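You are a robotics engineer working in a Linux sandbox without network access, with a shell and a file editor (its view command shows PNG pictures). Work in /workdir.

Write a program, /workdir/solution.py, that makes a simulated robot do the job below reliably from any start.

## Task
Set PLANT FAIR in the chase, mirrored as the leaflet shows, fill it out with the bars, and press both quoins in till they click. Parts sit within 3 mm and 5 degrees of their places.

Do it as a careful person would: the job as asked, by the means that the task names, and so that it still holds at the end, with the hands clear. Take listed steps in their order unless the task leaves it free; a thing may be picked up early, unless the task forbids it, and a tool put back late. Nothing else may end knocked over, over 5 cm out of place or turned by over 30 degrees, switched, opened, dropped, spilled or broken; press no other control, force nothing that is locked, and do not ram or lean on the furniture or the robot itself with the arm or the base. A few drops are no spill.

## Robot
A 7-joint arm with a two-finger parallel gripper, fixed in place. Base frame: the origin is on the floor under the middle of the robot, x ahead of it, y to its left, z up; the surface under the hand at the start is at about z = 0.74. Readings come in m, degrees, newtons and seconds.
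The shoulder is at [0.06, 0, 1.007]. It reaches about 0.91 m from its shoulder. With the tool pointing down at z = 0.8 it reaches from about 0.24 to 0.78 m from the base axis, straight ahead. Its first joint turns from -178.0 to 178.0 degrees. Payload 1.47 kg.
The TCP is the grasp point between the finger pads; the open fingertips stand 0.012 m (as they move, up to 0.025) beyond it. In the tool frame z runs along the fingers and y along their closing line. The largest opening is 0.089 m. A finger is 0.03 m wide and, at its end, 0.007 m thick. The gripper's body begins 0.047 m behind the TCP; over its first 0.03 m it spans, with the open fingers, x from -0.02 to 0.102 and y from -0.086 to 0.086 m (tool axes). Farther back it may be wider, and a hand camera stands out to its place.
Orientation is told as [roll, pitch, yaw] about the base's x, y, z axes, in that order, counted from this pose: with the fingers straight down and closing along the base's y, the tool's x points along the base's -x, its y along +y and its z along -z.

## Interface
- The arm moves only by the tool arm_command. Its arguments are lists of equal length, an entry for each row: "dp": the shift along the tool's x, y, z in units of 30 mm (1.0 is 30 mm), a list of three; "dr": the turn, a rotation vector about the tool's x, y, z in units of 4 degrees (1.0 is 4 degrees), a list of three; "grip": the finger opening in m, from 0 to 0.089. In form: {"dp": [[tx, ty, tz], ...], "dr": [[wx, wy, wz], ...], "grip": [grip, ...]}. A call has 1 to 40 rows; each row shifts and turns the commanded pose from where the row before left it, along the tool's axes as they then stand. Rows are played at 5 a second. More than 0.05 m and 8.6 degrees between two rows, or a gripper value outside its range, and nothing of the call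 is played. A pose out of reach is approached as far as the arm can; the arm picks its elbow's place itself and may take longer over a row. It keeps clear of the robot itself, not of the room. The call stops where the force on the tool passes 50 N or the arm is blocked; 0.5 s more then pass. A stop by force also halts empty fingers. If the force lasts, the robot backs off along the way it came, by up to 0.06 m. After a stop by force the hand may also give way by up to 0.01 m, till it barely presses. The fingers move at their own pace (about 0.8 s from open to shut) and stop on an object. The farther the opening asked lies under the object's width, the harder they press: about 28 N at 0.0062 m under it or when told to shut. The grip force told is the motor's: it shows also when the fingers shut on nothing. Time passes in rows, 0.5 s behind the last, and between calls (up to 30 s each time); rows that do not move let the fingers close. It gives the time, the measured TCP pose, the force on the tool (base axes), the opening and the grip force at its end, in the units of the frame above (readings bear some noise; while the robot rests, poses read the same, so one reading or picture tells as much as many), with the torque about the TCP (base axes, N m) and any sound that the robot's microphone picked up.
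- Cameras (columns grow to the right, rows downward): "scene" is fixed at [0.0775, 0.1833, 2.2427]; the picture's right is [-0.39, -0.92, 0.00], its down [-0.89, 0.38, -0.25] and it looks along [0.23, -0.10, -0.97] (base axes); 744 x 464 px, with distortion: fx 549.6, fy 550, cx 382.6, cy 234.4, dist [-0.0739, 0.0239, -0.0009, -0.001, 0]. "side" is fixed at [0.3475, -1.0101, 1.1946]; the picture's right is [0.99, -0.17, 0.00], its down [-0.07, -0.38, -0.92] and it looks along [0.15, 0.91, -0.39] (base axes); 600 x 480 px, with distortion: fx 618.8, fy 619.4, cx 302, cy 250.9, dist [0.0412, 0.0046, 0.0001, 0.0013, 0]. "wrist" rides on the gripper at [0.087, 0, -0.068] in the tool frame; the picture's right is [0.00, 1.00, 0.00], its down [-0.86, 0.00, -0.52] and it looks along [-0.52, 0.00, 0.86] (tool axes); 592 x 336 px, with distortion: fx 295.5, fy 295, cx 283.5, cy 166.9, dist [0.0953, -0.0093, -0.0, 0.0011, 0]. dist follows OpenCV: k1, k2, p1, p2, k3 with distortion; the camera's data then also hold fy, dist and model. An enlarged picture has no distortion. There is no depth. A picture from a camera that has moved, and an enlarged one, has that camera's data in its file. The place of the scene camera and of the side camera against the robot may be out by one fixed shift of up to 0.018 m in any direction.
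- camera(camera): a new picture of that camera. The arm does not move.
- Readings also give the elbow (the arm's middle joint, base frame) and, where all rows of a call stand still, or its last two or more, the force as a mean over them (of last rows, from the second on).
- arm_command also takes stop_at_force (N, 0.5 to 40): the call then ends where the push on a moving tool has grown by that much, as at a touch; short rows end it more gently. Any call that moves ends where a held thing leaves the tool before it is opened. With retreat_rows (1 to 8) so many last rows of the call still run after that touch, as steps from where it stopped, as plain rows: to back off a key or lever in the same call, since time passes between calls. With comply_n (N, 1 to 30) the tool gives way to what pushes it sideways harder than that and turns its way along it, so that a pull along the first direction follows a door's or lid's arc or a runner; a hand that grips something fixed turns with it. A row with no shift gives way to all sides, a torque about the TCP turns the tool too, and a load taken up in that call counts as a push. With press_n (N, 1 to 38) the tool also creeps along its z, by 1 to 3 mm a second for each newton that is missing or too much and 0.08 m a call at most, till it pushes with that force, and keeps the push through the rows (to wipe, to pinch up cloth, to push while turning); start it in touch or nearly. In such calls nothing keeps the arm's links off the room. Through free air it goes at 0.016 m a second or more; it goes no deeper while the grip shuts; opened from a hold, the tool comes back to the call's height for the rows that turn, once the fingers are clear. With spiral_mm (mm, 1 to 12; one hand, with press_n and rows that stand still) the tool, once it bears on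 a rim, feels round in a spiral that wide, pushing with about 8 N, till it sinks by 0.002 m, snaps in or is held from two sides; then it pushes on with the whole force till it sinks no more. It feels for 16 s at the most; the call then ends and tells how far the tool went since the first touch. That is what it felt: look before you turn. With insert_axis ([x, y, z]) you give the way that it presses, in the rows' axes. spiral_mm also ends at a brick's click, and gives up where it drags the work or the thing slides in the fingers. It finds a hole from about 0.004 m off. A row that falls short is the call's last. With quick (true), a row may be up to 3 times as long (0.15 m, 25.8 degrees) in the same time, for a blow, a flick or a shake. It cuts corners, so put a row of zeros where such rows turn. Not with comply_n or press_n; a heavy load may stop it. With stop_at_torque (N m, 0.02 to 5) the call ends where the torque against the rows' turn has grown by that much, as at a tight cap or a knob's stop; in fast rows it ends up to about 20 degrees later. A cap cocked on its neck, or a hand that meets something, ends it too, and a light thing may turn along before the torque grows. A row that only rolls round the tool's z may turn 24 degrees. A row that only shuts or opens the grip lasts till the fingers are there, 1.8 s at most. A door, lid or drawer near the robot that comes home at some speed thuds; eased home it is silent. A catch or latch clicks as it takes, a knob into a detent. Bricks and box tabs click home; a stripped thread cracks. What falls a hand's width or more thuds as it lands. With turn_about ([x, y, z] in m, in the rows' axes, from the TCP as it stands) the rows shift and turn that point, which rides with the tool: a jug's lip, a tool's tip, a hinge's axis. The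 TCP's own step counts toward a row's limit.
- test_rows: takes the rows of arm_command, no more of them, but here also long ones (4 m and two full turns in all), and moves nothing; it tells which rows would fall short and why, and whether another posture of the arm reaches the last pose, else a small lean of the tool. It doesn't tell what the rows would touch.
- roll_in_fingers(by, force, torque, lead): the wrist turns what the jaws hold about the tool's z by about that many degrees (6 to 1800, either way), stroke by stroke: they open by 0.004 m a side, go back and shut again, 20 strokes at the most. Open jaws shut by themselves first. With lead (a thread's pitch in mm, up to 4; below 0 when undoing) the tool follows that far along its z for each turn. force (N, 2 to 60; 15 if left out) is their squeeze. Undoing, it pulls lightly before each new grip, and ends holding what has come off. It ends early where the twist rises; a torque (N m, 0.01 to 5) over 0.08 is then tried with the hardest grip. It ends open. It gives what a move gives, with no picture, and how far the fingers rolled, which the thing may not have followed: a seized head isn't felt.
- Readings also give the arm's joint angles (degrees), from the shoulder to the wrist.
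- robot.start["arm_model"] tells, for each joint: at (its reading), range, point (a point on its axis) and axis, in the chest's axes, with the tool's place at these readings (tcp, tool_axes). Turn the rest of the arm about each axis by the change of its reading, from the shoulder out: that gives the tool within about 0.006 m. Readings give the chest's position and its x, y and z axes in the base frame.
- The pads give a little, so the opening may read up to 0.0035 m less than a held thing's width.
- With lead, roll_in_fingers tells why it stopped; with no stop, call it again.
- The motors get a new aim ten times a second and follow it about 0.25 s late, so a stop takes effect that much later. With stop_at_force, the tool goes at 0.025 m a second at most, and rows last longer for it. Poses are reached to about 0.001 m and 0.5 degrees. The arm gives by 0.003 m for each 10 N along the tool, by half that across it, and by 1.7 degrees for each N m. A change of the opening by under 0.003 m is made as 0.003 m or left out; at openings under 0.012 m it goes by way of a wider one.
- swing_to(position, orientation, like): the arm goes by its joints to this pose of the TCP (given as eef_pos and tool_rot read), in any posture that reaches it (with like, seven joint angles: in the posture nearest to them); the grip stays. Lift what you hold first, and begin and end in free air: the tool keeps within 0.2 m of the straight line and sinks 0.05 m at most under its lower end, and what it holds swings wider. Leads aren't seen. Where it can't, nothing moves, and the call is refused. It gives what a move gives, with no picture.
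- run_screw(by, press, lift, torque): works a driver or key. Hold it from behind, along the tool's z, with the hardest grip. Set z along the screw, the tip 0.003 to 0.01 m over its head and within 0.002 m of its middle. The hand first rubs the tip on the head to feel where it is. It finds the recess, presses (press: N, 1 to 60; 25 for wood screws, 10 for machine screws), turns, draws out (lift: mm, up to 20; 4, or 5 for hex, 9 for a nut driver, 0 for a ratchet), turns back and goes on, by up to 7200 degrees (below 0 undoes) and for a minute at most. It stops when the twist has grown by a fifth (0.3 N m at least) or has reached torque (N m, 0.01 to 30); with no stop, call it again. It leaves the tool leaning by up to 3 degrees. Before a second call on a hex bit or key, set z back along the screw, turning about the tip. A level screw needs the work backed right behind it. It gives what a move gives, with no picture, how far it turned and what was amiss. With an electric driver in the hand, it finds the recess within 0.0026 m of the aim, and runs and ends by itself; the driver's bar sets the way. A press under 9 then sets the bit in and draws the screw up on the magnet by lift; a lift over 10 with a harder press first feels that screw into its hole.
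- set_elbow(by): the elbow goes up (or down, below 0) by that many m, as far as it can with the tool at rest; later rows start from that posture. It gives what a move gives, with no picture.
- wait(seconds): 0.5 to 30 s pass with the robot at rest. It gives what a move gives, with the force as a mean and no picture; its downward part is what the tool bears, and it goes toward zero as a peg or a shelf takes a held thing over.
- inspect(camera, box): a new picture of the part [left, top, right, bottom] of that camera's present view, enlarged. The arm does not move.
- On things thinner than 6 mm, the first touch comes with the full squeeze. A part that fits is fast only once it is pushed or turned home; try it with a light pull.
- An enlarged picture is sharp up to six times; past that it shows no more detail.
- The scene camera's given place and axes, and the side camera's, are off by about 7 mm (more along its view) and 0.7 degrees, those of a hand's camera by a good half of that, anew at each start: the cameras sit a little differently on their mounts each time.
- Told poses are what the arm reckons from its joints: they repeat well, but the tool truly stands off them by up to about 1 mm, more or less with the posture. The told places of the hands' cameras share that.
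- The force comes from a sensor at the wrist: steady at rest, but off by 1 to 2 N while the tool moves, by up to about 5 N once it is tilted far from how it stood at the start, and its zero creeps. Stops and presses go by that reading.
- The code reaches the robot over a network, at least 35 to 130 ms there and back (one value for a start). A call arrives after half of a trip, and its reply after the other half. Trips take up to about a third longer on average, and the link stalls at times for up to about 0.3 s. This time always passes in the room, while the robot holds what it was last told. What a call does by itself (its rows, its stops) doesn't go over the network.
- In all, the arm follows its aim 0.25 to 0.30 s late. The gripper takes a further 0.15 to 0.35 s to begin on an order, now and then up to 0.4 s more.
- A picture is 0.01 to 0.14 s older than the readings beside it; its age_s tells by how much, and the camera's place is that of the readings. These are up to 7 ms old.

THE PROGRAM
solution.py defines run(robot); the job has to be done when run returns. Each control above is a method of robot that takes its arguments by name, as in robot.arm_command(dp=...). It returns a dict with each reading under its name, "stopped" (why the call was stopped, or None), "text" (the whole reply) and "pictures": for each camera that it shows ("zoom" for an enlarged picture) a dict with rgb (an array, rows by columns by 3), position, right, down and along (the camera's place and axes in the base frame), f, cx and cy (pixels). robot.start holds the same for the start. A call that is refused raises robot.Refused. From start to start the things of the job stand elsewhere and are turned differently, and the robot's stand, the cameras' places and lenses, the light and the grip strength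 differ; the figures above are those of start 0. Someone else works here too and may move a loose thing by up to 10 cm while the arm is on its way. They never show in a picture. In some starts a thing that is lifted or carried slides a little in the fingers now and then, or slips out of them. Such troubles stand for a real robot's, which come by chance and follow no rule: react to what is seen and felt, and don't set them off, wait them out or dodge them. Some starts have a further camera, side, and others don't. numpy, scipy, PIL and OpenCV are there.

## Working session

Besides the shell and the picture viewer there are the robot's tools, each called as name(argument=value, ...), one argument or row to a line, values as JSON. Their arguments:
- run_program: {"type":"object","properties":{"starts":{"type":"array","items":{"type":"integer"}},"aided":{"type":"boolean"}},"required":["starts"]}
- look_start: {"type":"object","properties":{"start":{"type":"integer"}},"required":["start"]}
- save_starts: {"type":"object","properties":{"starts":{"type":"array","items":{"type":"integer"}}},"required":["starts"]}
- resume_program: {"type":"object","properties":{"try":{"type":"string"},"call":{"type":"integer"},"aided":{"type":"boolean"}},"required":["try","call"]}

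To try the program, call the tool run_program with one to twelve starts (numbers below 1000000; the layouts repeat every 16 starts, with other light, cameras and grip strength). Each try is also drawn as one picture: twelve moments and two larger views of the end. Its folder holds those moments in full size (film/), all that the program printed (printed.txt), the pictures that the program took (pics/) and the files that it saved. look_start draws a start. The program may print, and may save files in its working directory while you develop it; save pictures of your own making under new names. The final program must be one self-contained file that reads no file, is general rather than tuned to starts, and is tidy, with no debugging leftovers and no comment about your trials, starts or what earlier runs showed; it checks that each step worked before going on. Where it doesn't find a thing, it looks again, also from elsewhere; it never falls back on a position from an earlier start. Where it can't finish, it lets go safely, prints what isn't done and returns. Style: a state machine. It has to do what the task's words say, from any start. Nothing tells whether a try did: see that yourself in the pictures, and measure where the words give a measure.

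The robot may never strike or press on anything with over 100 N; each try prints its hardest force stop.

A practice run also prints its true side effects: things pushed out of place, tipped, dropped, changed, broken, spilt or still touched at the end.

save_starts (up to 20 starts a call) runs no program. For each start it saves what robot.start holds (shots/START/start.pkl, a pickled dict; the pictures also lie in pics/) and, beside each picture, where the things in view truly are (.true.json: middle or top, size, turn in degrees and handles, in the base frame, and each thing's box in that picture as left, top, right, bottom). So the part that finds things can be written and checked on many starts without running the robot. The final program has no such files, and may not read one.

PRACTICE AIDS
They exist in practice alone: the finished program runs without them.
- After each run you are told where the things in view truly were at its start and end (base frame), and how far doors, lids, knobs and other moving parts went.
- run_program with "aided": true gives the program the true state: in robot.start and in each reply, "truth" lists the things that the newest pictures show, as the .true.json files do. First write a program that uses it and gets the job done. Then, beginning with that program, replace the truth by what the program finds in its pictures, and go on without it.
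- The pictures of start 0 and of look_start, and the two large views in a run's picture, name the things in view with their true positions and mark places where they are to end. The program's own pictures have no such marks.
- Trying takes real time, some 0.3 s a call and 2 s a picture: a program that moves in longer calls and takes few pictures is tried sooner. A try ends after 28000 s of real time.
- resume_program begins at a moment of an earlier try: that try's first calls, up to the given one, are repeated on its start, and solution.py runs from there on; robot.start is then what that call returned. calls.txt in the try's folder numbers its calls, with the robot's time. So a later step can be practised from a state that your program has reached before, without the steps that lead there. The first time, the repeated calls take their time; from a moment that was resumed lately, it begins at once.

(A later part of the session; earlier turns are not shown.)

```bash
cd /workdir; cat src/a_head.py src/b_shapes.py src/c_vision.py
```

```text
"""Sets the forme PLANT FAIR in the chase and locks it up with the two quoins.

Lengths are in mm and angles in degrees; a pose is a 4 x 4 matrix in the robot's base frame.
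"""
import itertools
from dataclasses import dataclass, field

import cv2
import numpy as np
from scipy.optimize import least_squares
from scipy.spatial.transform import Rotation


# ---------------------------------------------------------------------------------- geometry

def frame(shift=(0, 0, 0), turn=(0, 0, 0)):
    """The pose with this shift and this rotation vector."""
    pose = np.eye(4)
    pose[:3, :3] = cv2.Rodrigues(np.radians(np.array(turn, float)))[0]
    pose[:3, 3] = shift
    return pose


def flat(x, y, z=0.0, yaw=0.0):
    return frame((x, y, z), (0, 0, yaw))


def inverse(pose):
    return np.linalg.inv(pose)


def apply(pose, points):
    return np.asarray(points, float) @ pose[:3, :3].T + pose[:3, 3]


def turn_of(pose):
    return Rotation.from_matrix(pose[:3, :3]).as_rotvec(degrees=True)


def angle_of(vector):
    return np.degrees(np.arctan2(vector[1], vector[0]))


def yaw_of(pose):
    return angle_of(pose[:2, 0])


def heading(angle):
    return np.array([np.cos(np.radians(angle)), np.sin(np.radians(angle)), 0.0])


def wrap(angle, period=360):
    return (angle + period / 2) % period - period / 2


def rectangle(x0, x1, y0, y1):
    return np.array([(x0, y0), (x1, y0), (x1, y1), (x0, y1)], float)


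def corners(low, high):
    return np.array(list(itertools.product(*zip(low, high))), float)


# ------------------------------------------------------------------------------------ shapes

UP = np.array([0.0, 0.0, 1.0])


def rim(outline, z, upper, spacing):
    """Edge samples along an outline that has the material on its left.

    A sample holds a point, the edge's direction and the normals of the faces that show it.
    """
    samples = []
    for a, b in zip(outline, np.roll(outline, -1, axis=0)):
        length = np.linalg.norm(b - a)
        along = np.append(b - a, 0) / length
        out = np.cross(along, UP)
        count = int(np.clip(length / spacing, 1, 14))
        for t in (np.arange(count) + 1) / (count + 1):
            samples.append([np.append(a + t * (b - a), z), along, out, UP if upper else out])
    return np.array(samples)


def box_edges(low, high):
    samples = []
    for along, u, v in ((0, 1, 2), (1, 2, 0), (2, 0, 1)):
        count = int(np.clip((high[along] - low[along]) / 2, 4, 14))
        for su, sv, t in itertools.product((0, 1), (0, 1), np.linspace(0.12, 0.88, count)):
            share = np.empty(3)
            share[[along, u, v]] = t, su, sv
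            axes = np.eye(3)
            samples.append([low + share * (high - low), axes[along], axes[u] * (2 * su - 1), axes[v] * (2 * sv - 1)])
    return np.array(samples)


def outlines(*texts):
    return [np.array(text.split(), float).reshape(-1, 2) for text in texts]


def flower():
    petal = ((-30, 5.6), (-17, 7.5), (-7, 8.8), (7, 8.8), (17, 7.5))
    bloom = np.array([r * heading(30 + 60 * k + a)[:2] for k in range(6) for a, r in petal])
    diamond = np.array([(4.1, 0), (0, 4.5), (-4.1, 0), (0, -4.5)])
    return [bloom, diamond + (0, 13.95), diamond - (0, 13.95)]


# The mirrored faces of the type, upright, as (right, up); counters run clockwise.
GLYPHS = {
    'T': outlines('-11.6 18.6 -11.6 11.4 -3.4 11.4 -3.4 -18.6 3.4 -18.6 3.4 11.4 11.6 11.4 11.6 18.6'),
    'N': outlines('-13.5 18.6 -13.5 -18.6 -5.6 -18.6 6.7 5.3 6.7 -18.6 13.5 -18.6 13.5 18.6 5.6 18.6 '
                  '-6.7 -5.3 -6.7 18.6'),
    'A': outlines('-4.2 18.6 -14.5 -18.6 -7.3 -18.6 -5.2 -11.4 5.2 -11.4 7.3 -18.6 14.5 -18.6 4.2 18.6',
                  '0 7.3 3.5 -5.1 -3.5 -5.1'),
    'L': outlines('9.5 18.6 2.7 18.6 2.7 -11.6 -9.5 -11.6 -9.5 -18.6 9.5 -18.6'),
    'P': outlines('12 18.6 -2 18.6 -7.5 16.8 -11 12.6 -12 7 -11 1.4 -7.5 -2.8 -2 -4.5 5.2 -4.5 5.2 -18.6 12 -18.6',
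                  '5.2 11.7 5.2 2.4 -2.6 2.4 -5.2 5 -5.2 9.1 -2.6 11.7'),
    'R': outlines('12.6 18.6 -2.5 18.6 -8.2 16.8 -11.6 12.6 -12.6 7 -11.7 1.6 -9 -2.4 -5.3 -4.4 -12.3 -18.6 '
                  '-5.1 -18.6 2.1 -4.5 5.6 -4.5 5.6 -18.6 12.6 -18.6',
                  '5.6 11.8 5.6 2.4 -3.2 2.4 -5.8 5 -5.8 9.2 -3.2 11.8'),
    'I': outlines('-3.7 18.6 -3.7 -18.6 3.7 -18.6 3.7 18.6'),
    'F': outlines('10.1 18.6 -10.1 18.6 -10.1 11.6 3.2 11.6 3.2 3.2 -6.9 3.2 -6.9 -3.7 3.2 -3.7 3.2 -18.6 10.1 -18.6'),
    'E': outlines('10.5 18.6 -10.5 18.6 -10.5 11.6 3.6 11.6 3.6 3.4 -7.3 3.4 -7.3 -3.4 3.6 -3.4 3.6 -11.6 '
                  '-10.5 -11.6 -10.5 -18.6 10.5 -18.6'),
    'flower': flower(),
}
TYPE_WIDTHS = {'T': 27, 'N': 31, 'A': 33, 'L': 23, 'P': 28, 'R': 29, 'I': 14, 'F': 24, 'E': 25, 'flower': 21}
TYPE_LENGTH, TYPE_BODY, TYPE_HIGH = 42, 20.0, 23.3
BAR_HIGH = 16.8
PLAY = 0.4          # a part is this much smaller than its cell in the forme


@dataclass(eq=False)
class Shape:
    """A part as it rests: x runs along it, z up, from the middle of its foot."""
    name: str
    colour: str
    size: np.ndarray            # of the body, which the fingers hold
    extent: np.ndarray          # lowest and highest corner of the whole
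    edges: np.ndarray
    two_way: bool = True        # the same after half a turn
    upright: Rotation = None    # the turn that stands it up, if it lies on a side

    def toppled(self, turn):
        """The same part after this turn off its foot."""
        pose = frame(turn=turn)
        size = np.abs(pose[:3, :3] @ self.size)
        pose[:3, 3] = size[2] / 2 * UP - self.size[2] / 2 * pose[:3, 2]
        edges = self.edges @ pose[:3, :3].T
        edges[:, 0] += pose[:3, 3]
        extent = np.sort(apply(pose, self.extent), axis=0)
        return Shape(self.name, self.colour, size, extent, edges, False, -np.array(turn, float))


def cuboid(name, colour, *size):
    extent = np.array(size) * [[-0.5, -0.5, 0], [0.5, 0.5, 1]]
    return Shape(name, colour, np.array(size), extent, box_edges(*extent))


def block(name):
    shape = cuboid(name, 'wood', TYPE_LENGTH - PLAY, TYPE_WIDTHS[name] - PLAY, TYPE_BODY)
    faces = [outline[:, ::-1] * (1, -1) for outline in GLYPHS[name]]
    shape.edges = np.concatenate([shape.edges] + [rim(face, z, z == TYPE_HIGH, 2.5)
                                                  for face in faces for z in (TYPE_BODY, TYPE_HIGH)])
    shape.extent[1, 2] = TYPE_HIGH
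    shape.two_way = name in ('N', 'I', 'flower')
    return shape


def bar(name, colour, length, width):
    return cuboid(name, colour, length - PLAY, width - PLAY, BAR_HIGH)


def quoin(name, length):
    shape = cuboid(name, 'brass', length, 15.8, 14.8)
    rib = np.array([(-16.5, -5.5, 14.8), (16.5, 5.5, 19.8)])
    shape.edges = np.concatenate([shape.edges, box_edges(*rib)])
    shape.extent[1, 2] = rib[1, 2]
    return shape


SHAPES = {shape.name: shape for shape in [block(name) for name in GLYPHS] + [
    bar('long metal bar', 'metal', 184, 25), bar('short metal bar', 'metal', 114, 25),
    bar('reglet', 'red', 142, 13), bar('long wooden bar', 'wood', 142, 17), bar('short wooden bar', 'wood', 114, 17),
    quoin('long quoin', 78.8), quoin('short quoin', 52.8)]}

RESTING = list(SHAPES.values()) + [SHAPES[name].toppled((-90, 0, 0)) for name in ('long quoin', 'short quoin')]

# The chase: x points to its head and y to its left, from the middle of its bed.
HEAD, SIDE, WALL, NOTCH, FOOT_NOTCH, SIDE_NOTCH = 70.15, 92.63, 26.05, 17.0, 40.4, 27.4
BED_HIGH, WALL_HIGH = 8.1, 16.1
OPENING = np.array([
    (HEAD, SIDE), (HEAD, -SIDE), (SIDE_NOTCH, -SIDE), (SIDE_NOTCH, -SIDE - NOTCH), (-SIDE_NOTCH, -SIDE - NOTCH),
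    (-SIDE_NOTCH, -SIDE), (-HEAD, -SIDE), (-HEAD, -FOOT_NOTCH), (-HEAD - NOTCH, -FOOT_NOTCH),
    (-HEAD - NOTCH, FOOT_NOTCH), (-HEAD, FOOT_NOTCH), (-HEAD, SIDE)])
OUTSIDE = rectangle(-HEAD - WALL, HEAD + WALL, -SIDE - WALL, SIDE + WALL)
PLATE, CLAMPS = rectangle(-105, 105, -131, 131), rectangle(-12, 12, -152, 152)
LABEL = rectangle(76.2, 90.6, -25.15, 25.15)
CHASE_EDGES = np.concatenate([rim(OPENING, WALL_HIGH, True, 5), rim(OPENING, 0, False, 5),
                              rim(OUTSIDE, WALL_HIGH, True, 5), rim(OUTSIDE, 0, False, 5),
                              rim(LABEL, WALL_HIGH, True, 3)])
LEAFLET_SLOPE = 1.75


# ------------------------------------------------------------------------------------ vision

class View:
    """One picture of the wrist camera; mount corrects the camera's told pose."""

    def __init__(self, picture, mount):
        self.rgb = picture['rgb'].astype(np.float32)
        self.focal, self.centre = picture['f'], np.array([picture['cx'], picture['cy']])
        self.told = frame(1000 * np.array(picture['position']))
        self.told[:3, :3] = Rotation.from_matrix(
            np.column_stack([picture['right'], picture['down'], picture['along']])).as_matrix()
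        self.pose = self.told @ mount
        smooth = cv2.GaussianBlur(self.rgb, (0, 0), 0.7)
        self.slopes = [cv2.Sobel(smooth, -1, dx, 1 - dx, scale=1 / 8) for dx in (1, 0)]

    def project(self, points, pose=None):
        seen = apply(inverse(self.pose if pose is None else pose), points)
        return self.centre + self.focal * seen[..., :2] / np.maximum(seen[..., 2:], 1)

    def shows(self, pixels, margin=2):
        return np.all((pixels >= margin) & (pixels < np.array(self.rgb.shape[1::-1]) - 1 - margin), axis=-1)

    def colours(self, points):
        return sample(self.rgb, self.project(points))

    def edge_profiles(self, pixels, normals, steps):
        """How surely an edge crosses each normal at each of these steps along it."""
        at = pixels[:, None] + normals[:, None] * steps[:, None]
        slope = sum(sample(self.slopes[k], at, cv2.INTER_CUBIC) * normals[:, k, None, None] for k in (0, 1))
        strength = np.linalg.norm(slope, axis=-1)
        peak = (strength > np.roll(strength, 1, 1)) & (strength >= np.roll(strength, -1, 1)) & self.shows(at)
        peak[:, [0, -1]] = False
        return (peak * strength ** 2 / (strength ** 2 + 6.0 ** 2)).astype(np.float32)


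def sample(image, pixels, how=cv2.INTER_LINEAR):
    return cv2.remap(image, pixels.astype(np.float32), None, how, borderMode=cv2.BORDER_REPLICATE)


def facing(view, edges, pose):
    """The edge samples that are turned to the camera and lie in its picture."""
    sight = apply(inverse(pose), view.pose[:3, 3]) - edges[:, 0]
    sight /= np.linalg.norm(sight, axis=1, keepdims=True)
    front = np.einsum('nkd,nd->nk', edges[:, 2:], sight).max(axis=1) > 0.1
    return edges[front & view.shows(view.project(apply(pose, edges[:, 0])), 4)]


def fit_edges(view, edges, pose, spread):
    """Moves a model within about spread (shift and turn, in its own axes) onto the picture's edges.

    Returns the pose and the share of the model's edges that the picture shows there.
    """
    random = np.random.default_rng(0)
    spread = np.array(spread, float)
    pitch, score = 0.25, 0.0
    for scale in (1, 0.3, 0.1):
        seen = facing(view, edges, pose)
        if len(seen) < 20:
            return pose, 0.0
        pixels = view.project(apply(pose, seen[:, 0]))
        normals = (view.project(apply(pose, seen[:, 0] + seen[:, 1])) - pixels) @ [[0, 1], [-1, 0]]
        normals /= np.linalg.norm(normals, axis=1, keepdims=True)
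        gains = np.array([np.sum((view.project(apply(pose @ frame(d[:3], d[3:]), seen[:, 0])) - pixels) * normals, 1)
                          for d in 0.01 * scale * np.diag(spread)]) / 0.01
        half = int((2.5 * np.linalg.norm(gains, axis=0).max() + 4) / pitch)
        peaks = view.edge_profiles(pixels, normals, pitch * np.arange(-half, half + 1))
        mean, scatter = np.zeros(6), np.eye(6)
        for _ in range(8):
            tries = random.multivariate_normal(mean, scatter, 1500 if scale == 1 else 400)
            offsets = tries @ gains
            blur = max(0.7, 0.2 * offsets.std(axis=0).mean()) / pitch
            support = np.minimum(cv2.GaussianBlur(peaks, (0, 1), blur) * blur * np.sqrt(2 * np.pi), 1)
            columns = np.clip(np.rint(offsets / pitch).astype(int) + half, 0, 2 * half)
            scores = support[np.arange(len(seen)), columns].mean(axis=1)
            best = np.argsort(scores - 0.002 * scale * np.sum(tries ** 2, axis=1))[-30:]
            mean, scatter, score = tries[best].mean(axis=0), 1.5 * np.cov(tries[best].T), scores[best].mean()
        step = mean * scale * spread
        pose = pose @ frame(step[:3], step[3:])
    return pose, score


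@dataclass(eq=False)
class Part:
    shape: Shape
    pose: np.ndarray

    def footprint(self, margin=0.0):
        (x0, y0, _), (x1, y1, _) = self.shape.extent + [[-margin], [margin]]
        return apply(self.pose, np.c_[rectangle(x0, x1, y0, y1), np.zeros(4)])

    def top(self):
        return apply(self.pose, corners(*self.shape.extent))[:, 2].max()

    def distance(self, point):
        return np.linalg.norm(self.pose[:2, 3] - point[:2])

    def turn_to(self, pose):
        return wrap(yaw_of(pose) - yaw_of(self.pose), 180 if self.shape.two_way else 360)


# Maps of the table have one cell for each square millimetre; rows run along x, columns along y.
MAP_CORNER, MAP_SIZE = np.array([150, -750]), (900, 1500)


def paint(image, polygon, value):
    cells = (np.asarray(polygon)[:, :2] - MAP_CORNER)[:, ::-1]
    cv2.fillPoly(image, [np.rint(cells * 16).astype(np.int32)], value, shift=4)


def morph(mask, operation, size):
    return cv2.morphologyEx(mask.astype(np.uint8), operation, cv2.getStructuringElement(cv2.MORPH_ELLIPSE, (size, size)))


def patches(mask, least):
    """The middle, length, width and yaw of each patch in a map."""
    for contour in cv2.findContours(mask.astype(np.uint8), cv2.RETR_EXTERNAL, cv2.CHAIN_APPROX_SIMPLE)[0]:
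        if cv2.contourArea(contour) >= least:
            middle, (a, b), yaw = cv2.minAreaRect(contour[:, 0, ::-1] + MAP_CORNER.astype(np.int32))
            yield (np.array(middle), a, b, yaw) if a >= b else (np.array(middle), b, a, yaw + 90)


def tint_of(rgb):
    return np.log((rgb[..., ::2] + 4) / (rgb[..., 1:2] + 4))


def colour_masks(rgb, grey):
    """Sorts pixels by colour; grey is the tint that this camera gives to a grey thing."""
    red, blue = np.moveaxis(tint_of(rgb) - grey, -1, 0)
    depth, hue = np.hypot(red, blue), np.degrees(np.arctan2(-blue, red))
    table = (red < -0.045) & (red + blue < -0.11)
    return {'table': table, 'metal': ~table & (depth < 0.1), 'red': (depth > 0.2) & (np.abs(hue) < 30),
            'wood': (depth > 0.12) & (hue >= 30) & (hue < 70), 'brass': (depth > 0.2) & (hue >= 70) & (hue < 105)}


def type_template(name):
    """Where the top of a block shows wood, with a rim of 2 mm around it."""
    fine, size = 4, np.array([TYPE_LENGTH, TYPE_WIDTHS[name]]) + 4
    image = np.zeros(size * fine, np.float32)
    image[2 * fine:-2 * fine, 2 * fine:-2 * fine] = 1
    cv2.fillPoly(image, [np.rint((outline * (-1, 1) + size[::-1] / 2) * fine - 0.5).astype(np.int32)
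                         for outline in GLYPHS[name]], 0)
    return cv2.GaussianBlur(cv2.resize(image, tuple(size[::-1]), interpolation=cv2.INTER_AREA), (0, 0), 0.7)


TEMPLATES = {name: type_template(name) for name in GLYPHS}


def read_type(warmth, around):
    """For each letter: how well it matches in a picture of red less blue that is centred on around, and where."""
    for name, template in TEMPLATES.items():
        match = cv2.matchTemplate(warmth, template, cv2.TM_CCOEFF_NORMED)
        cell = np.unravel_index(match.argmax(), match.shape)
        yield match[cell], Part(SHAPES[name], around @ flat(*(cell - (np.array(match.shape) - 1) / 2)))


def square(half, z=0.0):
    steps = np.arange(-half, half + 1.0)
    return np.stack(np.meshgrid(steps, steps, z, indexing='ij'), axis=-1)[:, :, 0]


class Survey:
    """The table as these views show it from above, at the height of the parts' tops."""

    def __init__(self, views, table, grey=None):
        self.views, self.table = views, table
        cells = np.moveaxis(np.indices(MAP_SIZE, np.float32), 0, -1) + MAP_CORNER
        points = np.dstack([cells, np.full(MAP_SIZE, table + TYPE_BODY)])
        self.rgb = np.zeros(MAP_SIZE + (3,), np.float32)
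        nearest, layers = np.full(MAP_SIZE, np.inf), []
        for view in views:
            pixels = view.project(points)
            seen, rgb = view.shows(pixels), sample(view.rgb, pixels)
            distance = np.where(seen, np.linalg.norm(cells - view.pose[:2, 3], axis=-1), np.inf)
            self.rgb[distance < nearest] = rgb[distance < nearest]
            nearest = np.minimum(nearest, distance)
            layers.append((seen, cv2.blur(rgb, (3, 3))[seen]))
        self.seen = np.isfinite(nearest)
        self.grey = np.median(tint_of(self.rgb[self.seen]), axis=0) + 0.12 if grey is None else grey
        covered = self.seen.copy()
        for seen, rgb in layers:
            covered[seen] &= ~colour_masks(rgb, self.grey)['table']
        self.covered = morph(morph(covered, cv2.MORPH_CLOSE, 3), cv2.MORPH_OPEN, 5)

    def find_chase(self):
        """Roughly where the chase is, or None."""
        depth = cv2.distanceTransform(morph(self.covered, cv2.MORPH_CLOSE, 7), cv2.DIST_L2, 5)
        for middle, length, width, yaw in patches(depth > 60, 4000):
            if abs(length + 120 - np.ptp(PLATE[:, 1])) < 30 and abs(width + 120 - np.ptp(PLATE[:, 0])) < 30:
                return flat(*middle, self.table + BED_HIGH, wrap(yaw + 90, 180))
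        return None

    def settle(self, shape, pose, spread):
        """Fits a part in the view that shows it best; returns the score and the part."""
        def rank(view):
            whole = view.shows(view.project(apply(pose, corners(*shape.extent))), 6).mean()
            return whole, -np.linalg.norm(view.pose[:2, 3] - pose[:2, 3])
        pose, score = fit_edges(max(self.views, key=rank), shape.edges, pose, spread)
        return score, Part(shape, pose)

    def find_parts(self, chase):
        """The parts that lie on the table."""
        free = self.covered.copy()
        for outline in (PLATE, CLAMPS):
            paint(free, apply(chase, np.c_[outline + 3 * np.sign(outline), np.zeros(4)]), 0)
        core = cv2.distanceTransform(free, cv2.DIST_L2, 5) > 40
        free &= cv2.distanceTransform(np.uint8(~core), cv2.DIST_L2, 5) > 43
        masks = colour_masks(cv2.blur(self.rgb, (3, 3)), self.grey)
        parts = []
        for find in (self.find_bars, self.find_type, self.find_bars):
            for part in find(masks, free):
                parts.append(part)
                paint(free, part.footprint(4), 0)
        return parts

    def find_bars(self, masks, free):
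        parts = []
        for colour in ('wood', 'metal', 'red', 'brass'):
            mask = morph(morph(masks[colour] & free, cv2.MORPH_CLOSE, 3), cv2.MORPH_OPEN, 7)
            for middle, length, width, yaw in patches(mask, 400):
                fits = [self.settle(shape, flat(*middle, self.table, yaw + turn), (3, 3, 0, 0, 0, 2))
                        for shape in RESTING if shape.colour == colour and shape.name not in GLYPHS
                        and abs(shape.size[0] + 3 - length) < 13 and width < 45
                        for turn in ((0,) if shape.two_way else (0, 180))]
                score, part = max(fits, key=lambda fit: fit[0], default=(0, None))
                if score > 0.55:
                    parts.append(part)
        return parts

    def find_type(self, masks, free):
        warmth = self.rgb[..., 0] * np.exp(-self.grey[0]) - self.rgb[..., 2] * np.exp(-self.grey[1])
        matches = []
        for middle, length, _, _ in patches(morph(masks['wood'] & free, cv2.MORPH_CLOSE, 15) & free, 250):
            for yaw in range(0, 360, 5):
                around = flat(*middle, self.table, yaw)
                cells = apply(around, square(max(length // 2 + 8, 30)))[..., :2] - MAP_CORNER
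                matches += read_type(sample(warmth, cells[..., ::-1]), around)
        tried, fits, parts = [], [], []
        for match, part in sorted(matches, key=lambda found: -found[0]):
            rivals = [other for other in tried if other.distance(part.pose[:, 3]) < 15]
            if match > 0.55 and len(rivals) < 4 and not any(
                    other.shape is part.shape and abs(other.turn_to(part.pose)) < 25 for other in rivals):
                tried.append(part)
                score, part = self.settle(part.shape, part.pose, (1, 1, 0, 0, 0, 2))
                fits.append((match + score, part))
        for score, part in sorted(fits, key=lambda fit: -fit[0]):
            if score > 1.3 and all(other.distance(part.pose[:, 3]) > 15 for other in parts):
                parts.append(part)
                DEBUG.append((part.shape.name,round(float(score),2),round(float(max([m for m,p in fits if p.distance(part.pose[:,3])<15 and p is not part],default=0)),2)))
        return parts

    def fixtures(self, chase, parts):
        """A map of how high all but the parts stands over the table."""
        rest = self.covered.copy()
        for outline in [apply(chase, np.c_[o + 8 * np.sign(o), np.zeros(4)]) for o in (PLATE, CLAMPS)] + \
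                [part.footprint(12) for part in parts]:
            paint(rest, outline, 0)
        rest = morph(rest, cv2.MORPH_OPEN, 7)
        heights = np.where(rest | ~self.seen, 40, 0).astype(np.float32)
        light = self.rgb.mean(axis=-1)
        count, labels, stats, _ = cv2.connectedComponentsWithStats(rest)
        for k in range(1, count):
            card = labels == k
            if stats[k, cv2.CC_STAT_AREA] > 15000 and np.median(light[card]) > 0.9 * np.median(light[self.seen]):
                ramp = cv2.dilate(LEAFLET_SLOPE * np.cumsum(card, axis=0, dtype=np.float32), np.ones((1, 81)))
                heights = np.where(np.maximum.accumulate(card, axis=0), ramp + 10, heights)
        for outline, height in ((PLATE, BED_HIGH), (CLAMPS, BED_HIGH + WALL_HIGH),
                                (OUTSIDE, BED_HIGH + WALL_HIGH), (OPENING, BED_HIGH)):
            paint(heights, apply(chase, np.c_[outline, np.zeros(len(outline))]), height)
        return heights
```

```bash
cd /workdir; cat src/d_arm.py src/e_plan.py
```

```text
# --------------------------------------------------------------------------------------- arm

SHOULDER = np.array([60.0, 0.0, 1007.0])
ARM_LENGTH, WRIST_BACK, WRIST_ASIDE = 648.8, 246.8, 76.0
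OPEN, FINGER_WIDE, FINGER_THICK = 89.0, 30.0, 8.5
LENS = np.array([87.0, 0.0, -68.0])
FAR_BOX, HELD_BOX = [104, 0, 464, 204], [28, 0, 556, 300]       # ahead of the fingers; with them
SIGHT = 21.0        # the middle of FAR_BOX lies this far off the fingers' direction
DOWN = np.diag([1.0, -1.0, -1.0, 1.0])


class Setback(Exception):
    """A step hasn't worked, and the table has to be looked at again."""


def fingertips(opening):
    """How far the fingers reach beyond the TCP."""
    return np.interp(opening, (0, 12, 20, 30, 45, 60, 75, 89), (24.3, 25.3, 25.2, 25.0, 23.7, 21.2, 17.3, 12.3))


def hand(position, yaw, tilt=0.0):
    """The TCP's pose with the camera toward yaw, and the fingers leaning that way by tilt."""
    return flat(*position, yaw) @ frame(turn=(0, -tilt, 0)) @ DOWN


def raised(pose, by):
    return flat(0, 0, by) @ pose


def around_shoulder(radius, bearing, z):
    return SHOULDER * (1, 1, 0) + radius * heading(bearing) + z * UP


def to_polar(pose):
    """Radius, bearing and height of the TCP; the hand's twist against the arm; its lean outward and sideways."""
    offset = pose[:2, 3] - SHOULDER[:2]
    local = flat(0, 0, 0, -angle_of(offset)) @ pose
    lean = np.degrees(np.arccos(np.clip(-local[2, 2], -1, 1))) * heading(angle_of(local[:2, 2]))
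    twist = yaw_of(frame(turn=np.cross(UP, lean)) @ local)
    return np.array([np.linalg.norm(offset), angle_of(offset), pose[2, 3], twist, *lean[:2]])


def from_polar(radius, bearing, z, twist, outward, sideways):
    return (flat(*around_shoulder(radius, bearing, z), bearing) @ frame(turn=(sideways, -outward, 0))
            @ flat(0, 0, 0, twist) @ DOWN)


def reachable(pose, spare=4.0):
    wrist = apply(pose, (0, 0, -WRIST_BACK)) - SHOULDER
    along = wrist @ pose[:3, 2]
    stretch = np.hypot(along, np.sqrt(wrist @ wrist - along ** 2) - WRIST_ASIDE)
    twist, lean = abs(to_polar(pose)[3]), np.linalg.norm(to_polar(pose)[4:])
    return stretch < ARM_LENGTH - spare and np.linalg.norm(wrist[:2]) > 240 and twist < 165 - 0.7 * lean


def way(start, goal, pace, eased=True):
    """Poses from start to goal that go around the shoulder, at most pace apart."""
    a, b = to_polar(start), to_polar(goal)
    change = b - a
    length = np.linalg.norm(change[:3] * (1, np.radians(max(a[0], b[0])), 1))
    turn = abs(change[1] + change[3]) + np.linalg.norm(change[4:]) + np.radians(abs(change[1])) * np.linalg.norm(b[4:])
    count = int(np.ceil(max(length / pace, turn / 8.2) * (1.25 if eased else 1)))
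    shares = np.arange(1, count + 1) / max(count, 1)
    if eased:
        shares -= 0.25 * np.sin(2 * np.pi * shares) / (2 * np.pi)
    return [from_polar(*(a + share * change)) for share in shares]


def viewpoint(point, pose, distance):
    """The pose, turned like this one, from which the camera has this point in the middle of FAR_BOX."""
    sight = LENS + distance * np.array([-np.sin(np.radians(SIGHT)), 0, np.cos(np.radians(SIGHT))])
    return frame(point - apply(pose, sight)) @ pose


class Arm:
    def __init__(self, robot):
        self.robot = robot
        self.opening = OPEN
        self.mount = np.eye(4)
        self.note(robot.start)

    def note(self, reply):
        self.reply = reply
        self.pose = frame(1000 * np.array(reply['eef_pos']))
        self.pose[:3, :3] = Rotation.from_euler('xyz', reply['tool_rot'], degrees=True).as_matrix() * (-1, 1, -1)
        self.width = 1000 * reply['gripper_width']

    def swing(self, pose):
        """Goes there by the joints, into the posture with the elbow up and the wrist untwisted."""
        angles = Rotation.from_matrix(pose[:3, :3] * (-1, 1, -1)).as_euler('xyz', degrees=True)
        self.note(self.robot.swing_to(position=(pose[:3, 3] / 1000).tolist(), orientation=angles.tolist(),
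                                      like=[float(to_polar(pose)[1]), 0, 0, 110, 0, 55, 0]))

    def play(self, poses, rest=0, **options):
        """Goes through these poses, one for each row; tells whether it got to the last."""
        steps = [inverse(a) @ b for a, b in zip([self.pose] + poses, poses)] + [np.eye(4)] * rest
        for first in range(0, len(steps), 40):
            rows = steps[first:first + 40]
            self.note(self.robot.arm_command(dp=[(row[:3, 3] / 30).tolist() for row in rows],
                                             dr=[(turn_of(row) / 4).tolist() for row in rows],
                                             grip=[self.opening / 1000] * len(rows), **options))
            if self.reply['stopped'] or any('out of reach' in key for key in self.reply):
                return False
        return True

    def move(self, *goals, pace=48, rest=0):
        """Goes through free air."""
        poses = [self.pose]
        for goal in goals:
            poses += way(poses[-1], goal, pace)
        if not self.play(poses[1:], rest):
            raise Setback(self.reply['stopped'] or 'a pose is out of reach')

    def feel(self, goal, force=4.0, pace=4.0, rest=0):
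        """Goes slowly till it touches something; tells whether the way was free."""
        return self.play(way(self.pose, goal, pace, eased=False), rest, stop_at_force=force)

    def trim(self, goal):
        """Takes up what the last move has missed."""
        for _ in range(3):
            miss = inverse(self.pose) @ goal
            if np.linalg.norm(miss[:3, 3]) < 0.35 and np.linalg.norm(turn_of(miss)) < 0.3:
                break
            self.move(goal, rest=2)

    def grip(self, opening):
        self.opening = float(np.clip(opening, 0, OPEN))
        self.play([], rest=3)

    def look(self, box=FAR_BOX):
        return View(self.robot.inspect(camera='wrist', box=box)['pictures']['zoom'], self.mount)


# ---------------------------------------------------------------------------------- planning

@dataclass(eq=False)
class Slot:
    """A part's place in the chase, and how it gets there."""
    name: str
    place: np.ndarray       # in the chase's frame
    tips: float             # the fingertips' height over the part's foot in the grip
    floor: float            # the height over the bed that they keep, to clear the neighbours
    entry: tuple            # the part is let down this far beside its place,
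    drop: tuple = (0, 0)    # and let go this far from it, to be pushed the rest of the way
    part: Part = None       # what sits there
    tries: int = 0


def forme():
    """The places in the leaflet's order; the type keeps to the head and the left, so that the last bars go in."""
    def row(x, names):
        edges = 67 - np.cumsum([0] + [TYPE_WIDTHS[name] for name in names])
        return [Slot(name, flat(x + 0.8, y + 0.8), 12, BAR_HIGH + 1.3, (-1.5, -1.5))
                for name, y in zip(names, (edges[1:] + edges[:-1]) / 2)]
    return [Slot('long metal bar', flat(57.7, 0, 0, 90), 3, 0, (-14, 0), (-14, 0)),
            Slot('short metal bar', flat(-12.4, 80.2), 3, 0, (0, -14), (0, -14)),
            *row(23.5, 'TNALP'),
            Slot('reglet', flat(-3.0, -3.2, 0, 90), 3, 0, (-14, -1.5), (-14, 0)),
            *row(-31.5, ['flower', *'RIAF', 'flower']),
            Slot('long wooden bar', flat(-60.9, -3.2, 0, 90), 9.5, TYPE_HIGH + 1, (0, -1.5)),
            Slot('short wooden bar', flat(-12.3, -83.4), 9.5, TYPE_HIGH + 1, (0, 0)),
            Slot('long quoin', flat(-78.4, 0, 0, 90), 7, BAR_HIGH + 1.3, (0, 0)),
            Slot('short quoin', flat(0, -100.9), 7, BAR_HIGH + 1.3, (0, 0))]


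@dataclass(eq=False)
class Grasp:
    purpose: str            # 'set', 'fetch' or 'turn'
    part: Part
    hold: np.ndarray        # the TCP's pose in the part's frame
    width: float
    opening: float = OPEN
    after: np.ndarray = None    # for a turn: the TCP's pose at its end, in the part's frame before it

    def pose(self):
        return self.part.pose @ self.hold


def hand_points(opening):
    """Points on the underside of the fingers, the gripper and the wrist, in the tool's frame."""
    tip = fingertips(opening)
    points = [(x, side * (opening / 2 + y), tip - back) for x in np.linspace(-15, 15, 7) for side in (-1, 1)
              for y, back in itertools.product((0, FINGER_THICK / 2, FINGER_THICK), (0, 8, 16, 24))]
    points += [(x, side * (opening / 2 + y), tip - back) for x in (-18, 0, 18) for side in (-1, 1)
               for y, back in ((16, 28), (26, 42))]
    points += itertools.product(np.linspace(-20, 102, 6), np.linspace(-86, 86, 7), (-47, -77))
    points += [55 * heading(angle) + z * UP for angle in range(0, 360, 45) for z in (-100, -160, -220)]
    return np.array(points)


def on_floor(pose, width, floor):
    """This pose, raised or lowered till the lowest corner of the fingers is at this height."""
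    tips = corners((-FINGER_WIDE / 2, -width / 2, fingertips(width)), (FINGER_WIDE / 2, width / 2, fingertips(width)))
    return raised(pose, floor - apply(pose, tips)[:, 2].min())


def pinch(point, yaw, tilt, width, at):
    """The pose that has this point at[0] along the pads and at[1] up from the fingertips."""
    return hand(point, yaw, tilt) @ frame((-at[0], 0, at[1] - fingertips(width)))


class Planner:
    """Chooses grasps and free spots from the heights of all that is on the table."""

    def __init__(self, fixtures, table, others, part):
        self.table, self.part = table, part
        self.others = fixtures.copy()
        for other in others:
            self.others = self.with_part(other)
        self.all = cv2.dilate(self.with_part(part), np.ones((4, 4)))
        self.others = cv2.dilate(self.others, np.ones((4, 4)))

    def with_part(self, part):
        heights = np.zeros_like(self.others)
        paint(heights, part.footprint(), part.top() - self.table)
        return np.maximum(heights, self.others)

    def clear(self, points, heights):
        rows, columns = np.clip(np.rint(points[:, :2] - MAP_CORNER).astype(int), 0, np.array(MAP_SIZE) - 1).T
        return np.all(points[:, 2] - self.table > heights[rows, columns] + 0.9)

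    def feasible(self, grasp):
        """Whether the hand gets to this grasp and can shut; sets the opening to come with."""
        pose = grasp.pose()
        if not (reachable(pose) and self.clear(apply(pose, hand_points(grasp.width)), self.others)):
            return False
        for opening in np.minimum(grasp.width + np.array([12, 9, 6, 18, 26, 36, 48, 62]), OPEN):
            points = hand_points(opening)
            if all(self.clear(apply(pose, points - back * UP), self.all) for back in (0, 12, 25, 50)):
                grasp.opening = opening
                return True
        return False

    def grasp_to_set(self, slot, chase):
        """An upright grasp with which the part can go straight to its place."""
        shape, grasps = self.part.shape, []
        for side in (0, 180):
            if shape.name in GLYPHS:    # along the block, the fingers short of its left neighbour
                width, yaw, point = shape.size[0], side + 90, (0, min(0, (shape.size[1] - FINGER_WIDE) / 2 - 1.5), 0)
            else:                       # across the bar, with one end in the camera's view
                width, yaw, point = shape.size[1], side, max(0, shape.size[0] / 2 - 76) * heading(side)
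            hold = on_floor(hand(point, yaw), width, slot.tips)
            if reachable(chase @ slot.place @ hold):
                grasps += [Grasp('set', Part(shape, self.part.pose @ flat(0, 0, 0, turn)), hold, width)
                           for turn in ((0, 180) if shape.two_way else (0,))]

        def twisting(grasp):
            here, there = to_polar(grasp.pose())[3], to_polar(chase @ slot.place @ grasp.hold)[3]
            return abs(here - there) + abs(here)
        return next(filter(self.feasible, sorted(grasps, key=twisting)), None)

    def grasp_to_fetch(self):
        """Any grasp that lifts the part, the straighter the better."""
        size, options = self.part.shape.size, []
        for across, side, skew, tilt, share in itertools.product(
                (0, 1), (0, 180), range(-60, 61, 10), (0, 12, 22, 30, 38, 45), (0, -0.12, 0.12, -0.25, 0.25)):
            if size[across] < 50:
                cost = tilt / 30 + abs(skew) / 10 + abs(share) * (20 if self.part.shape.colour == 'metal' else 8)
                options.append((cost, across, side + skew + 90 * (1 - across), tilt, share))
        for _, across, yaw, tilt, share in sorted(options):
            point = size * (share * across, share * (1 - across), 0.5)
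            hold = on_floor(pinch(point, yaw, tilt, size[across], (-min(tilt / 5, 6), 6)), size[across], 2.5)
            grasp = Grasp('fetch', self.part, hold, size[across])
            if self.feasible(grasp):
                return grasp
        return None

    def grasp_to_turn(self):
        """A grasp by the ends that rolls a toppled part most of the way back onto its foot."""
        shape = self.part.shape
        axis = shape.upright / 90
        width = abs(shape.size @ axis)
        grasps = []
        for yaw in (angle_of(axis) + 90, angle_of(axis) - 90):
            tilts = (-20, 52) if np.cross(heading(yaw), UP) @ axis > 0 else (52, -20)
            holds = [on_floor(pinch(shape.size * (0, 0, 0.5), yaw, tilt, width, (-7, 2)), width, 1.5) for tilt in tilts]
            grasp = Grasp('turn', self.part, holds[0], width, after=holds[1])
            end = self.part.pose @ grasp.after
            if reachable(end) and self.clear(apply(end, hand_points(OPEN)), self.others):
                grasps.append(grasp)
        return next(filter(self.feasible, grasps), None) if self.has_room(self.part, 15) else None

    def has_room(self, part, margin):
        outline = part.footprint(margin)
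        shares = np.linspace(0, 1, 30)[:, None, None]
        points = outline[0] + shares * (outline[1] - outline[0]) + shares.swapaxes(0, 1) * (outline[3] - outline[0])
        return self.clear(points.reshape(-1, 3) + UP, self.others)

    def spot(self, pose, held, width):
        """Where the hand, now at this pose, can set the held part down with room all round it."""
        polar = to_polar(pose)
        if np.linalg.norm(polar[4:]) < 5:
            polar[3] = wrap(polar[3] - yaw_of(pose @ held) + polar[1], 180)
        spots = [from_polar(radius, bearing, *polar[2:]) for radius in range(400, 641, 20) for bearing in range(-60, 61, 3)]
        spots.sort(key=lambda spot: np.linalg.norm(spot[:3, 3] - pose[:3, 3]))
        for margin, spot in itertools.product((32, 20), spots):
            if (self.has_room(Part(self.part.shape, spot @ held), margin) and reachable(spot, 30)
                    and self.clear(apply(raised(spot, 1), hand_points(width + 20)), self.others)):
                return spot
        return None
```

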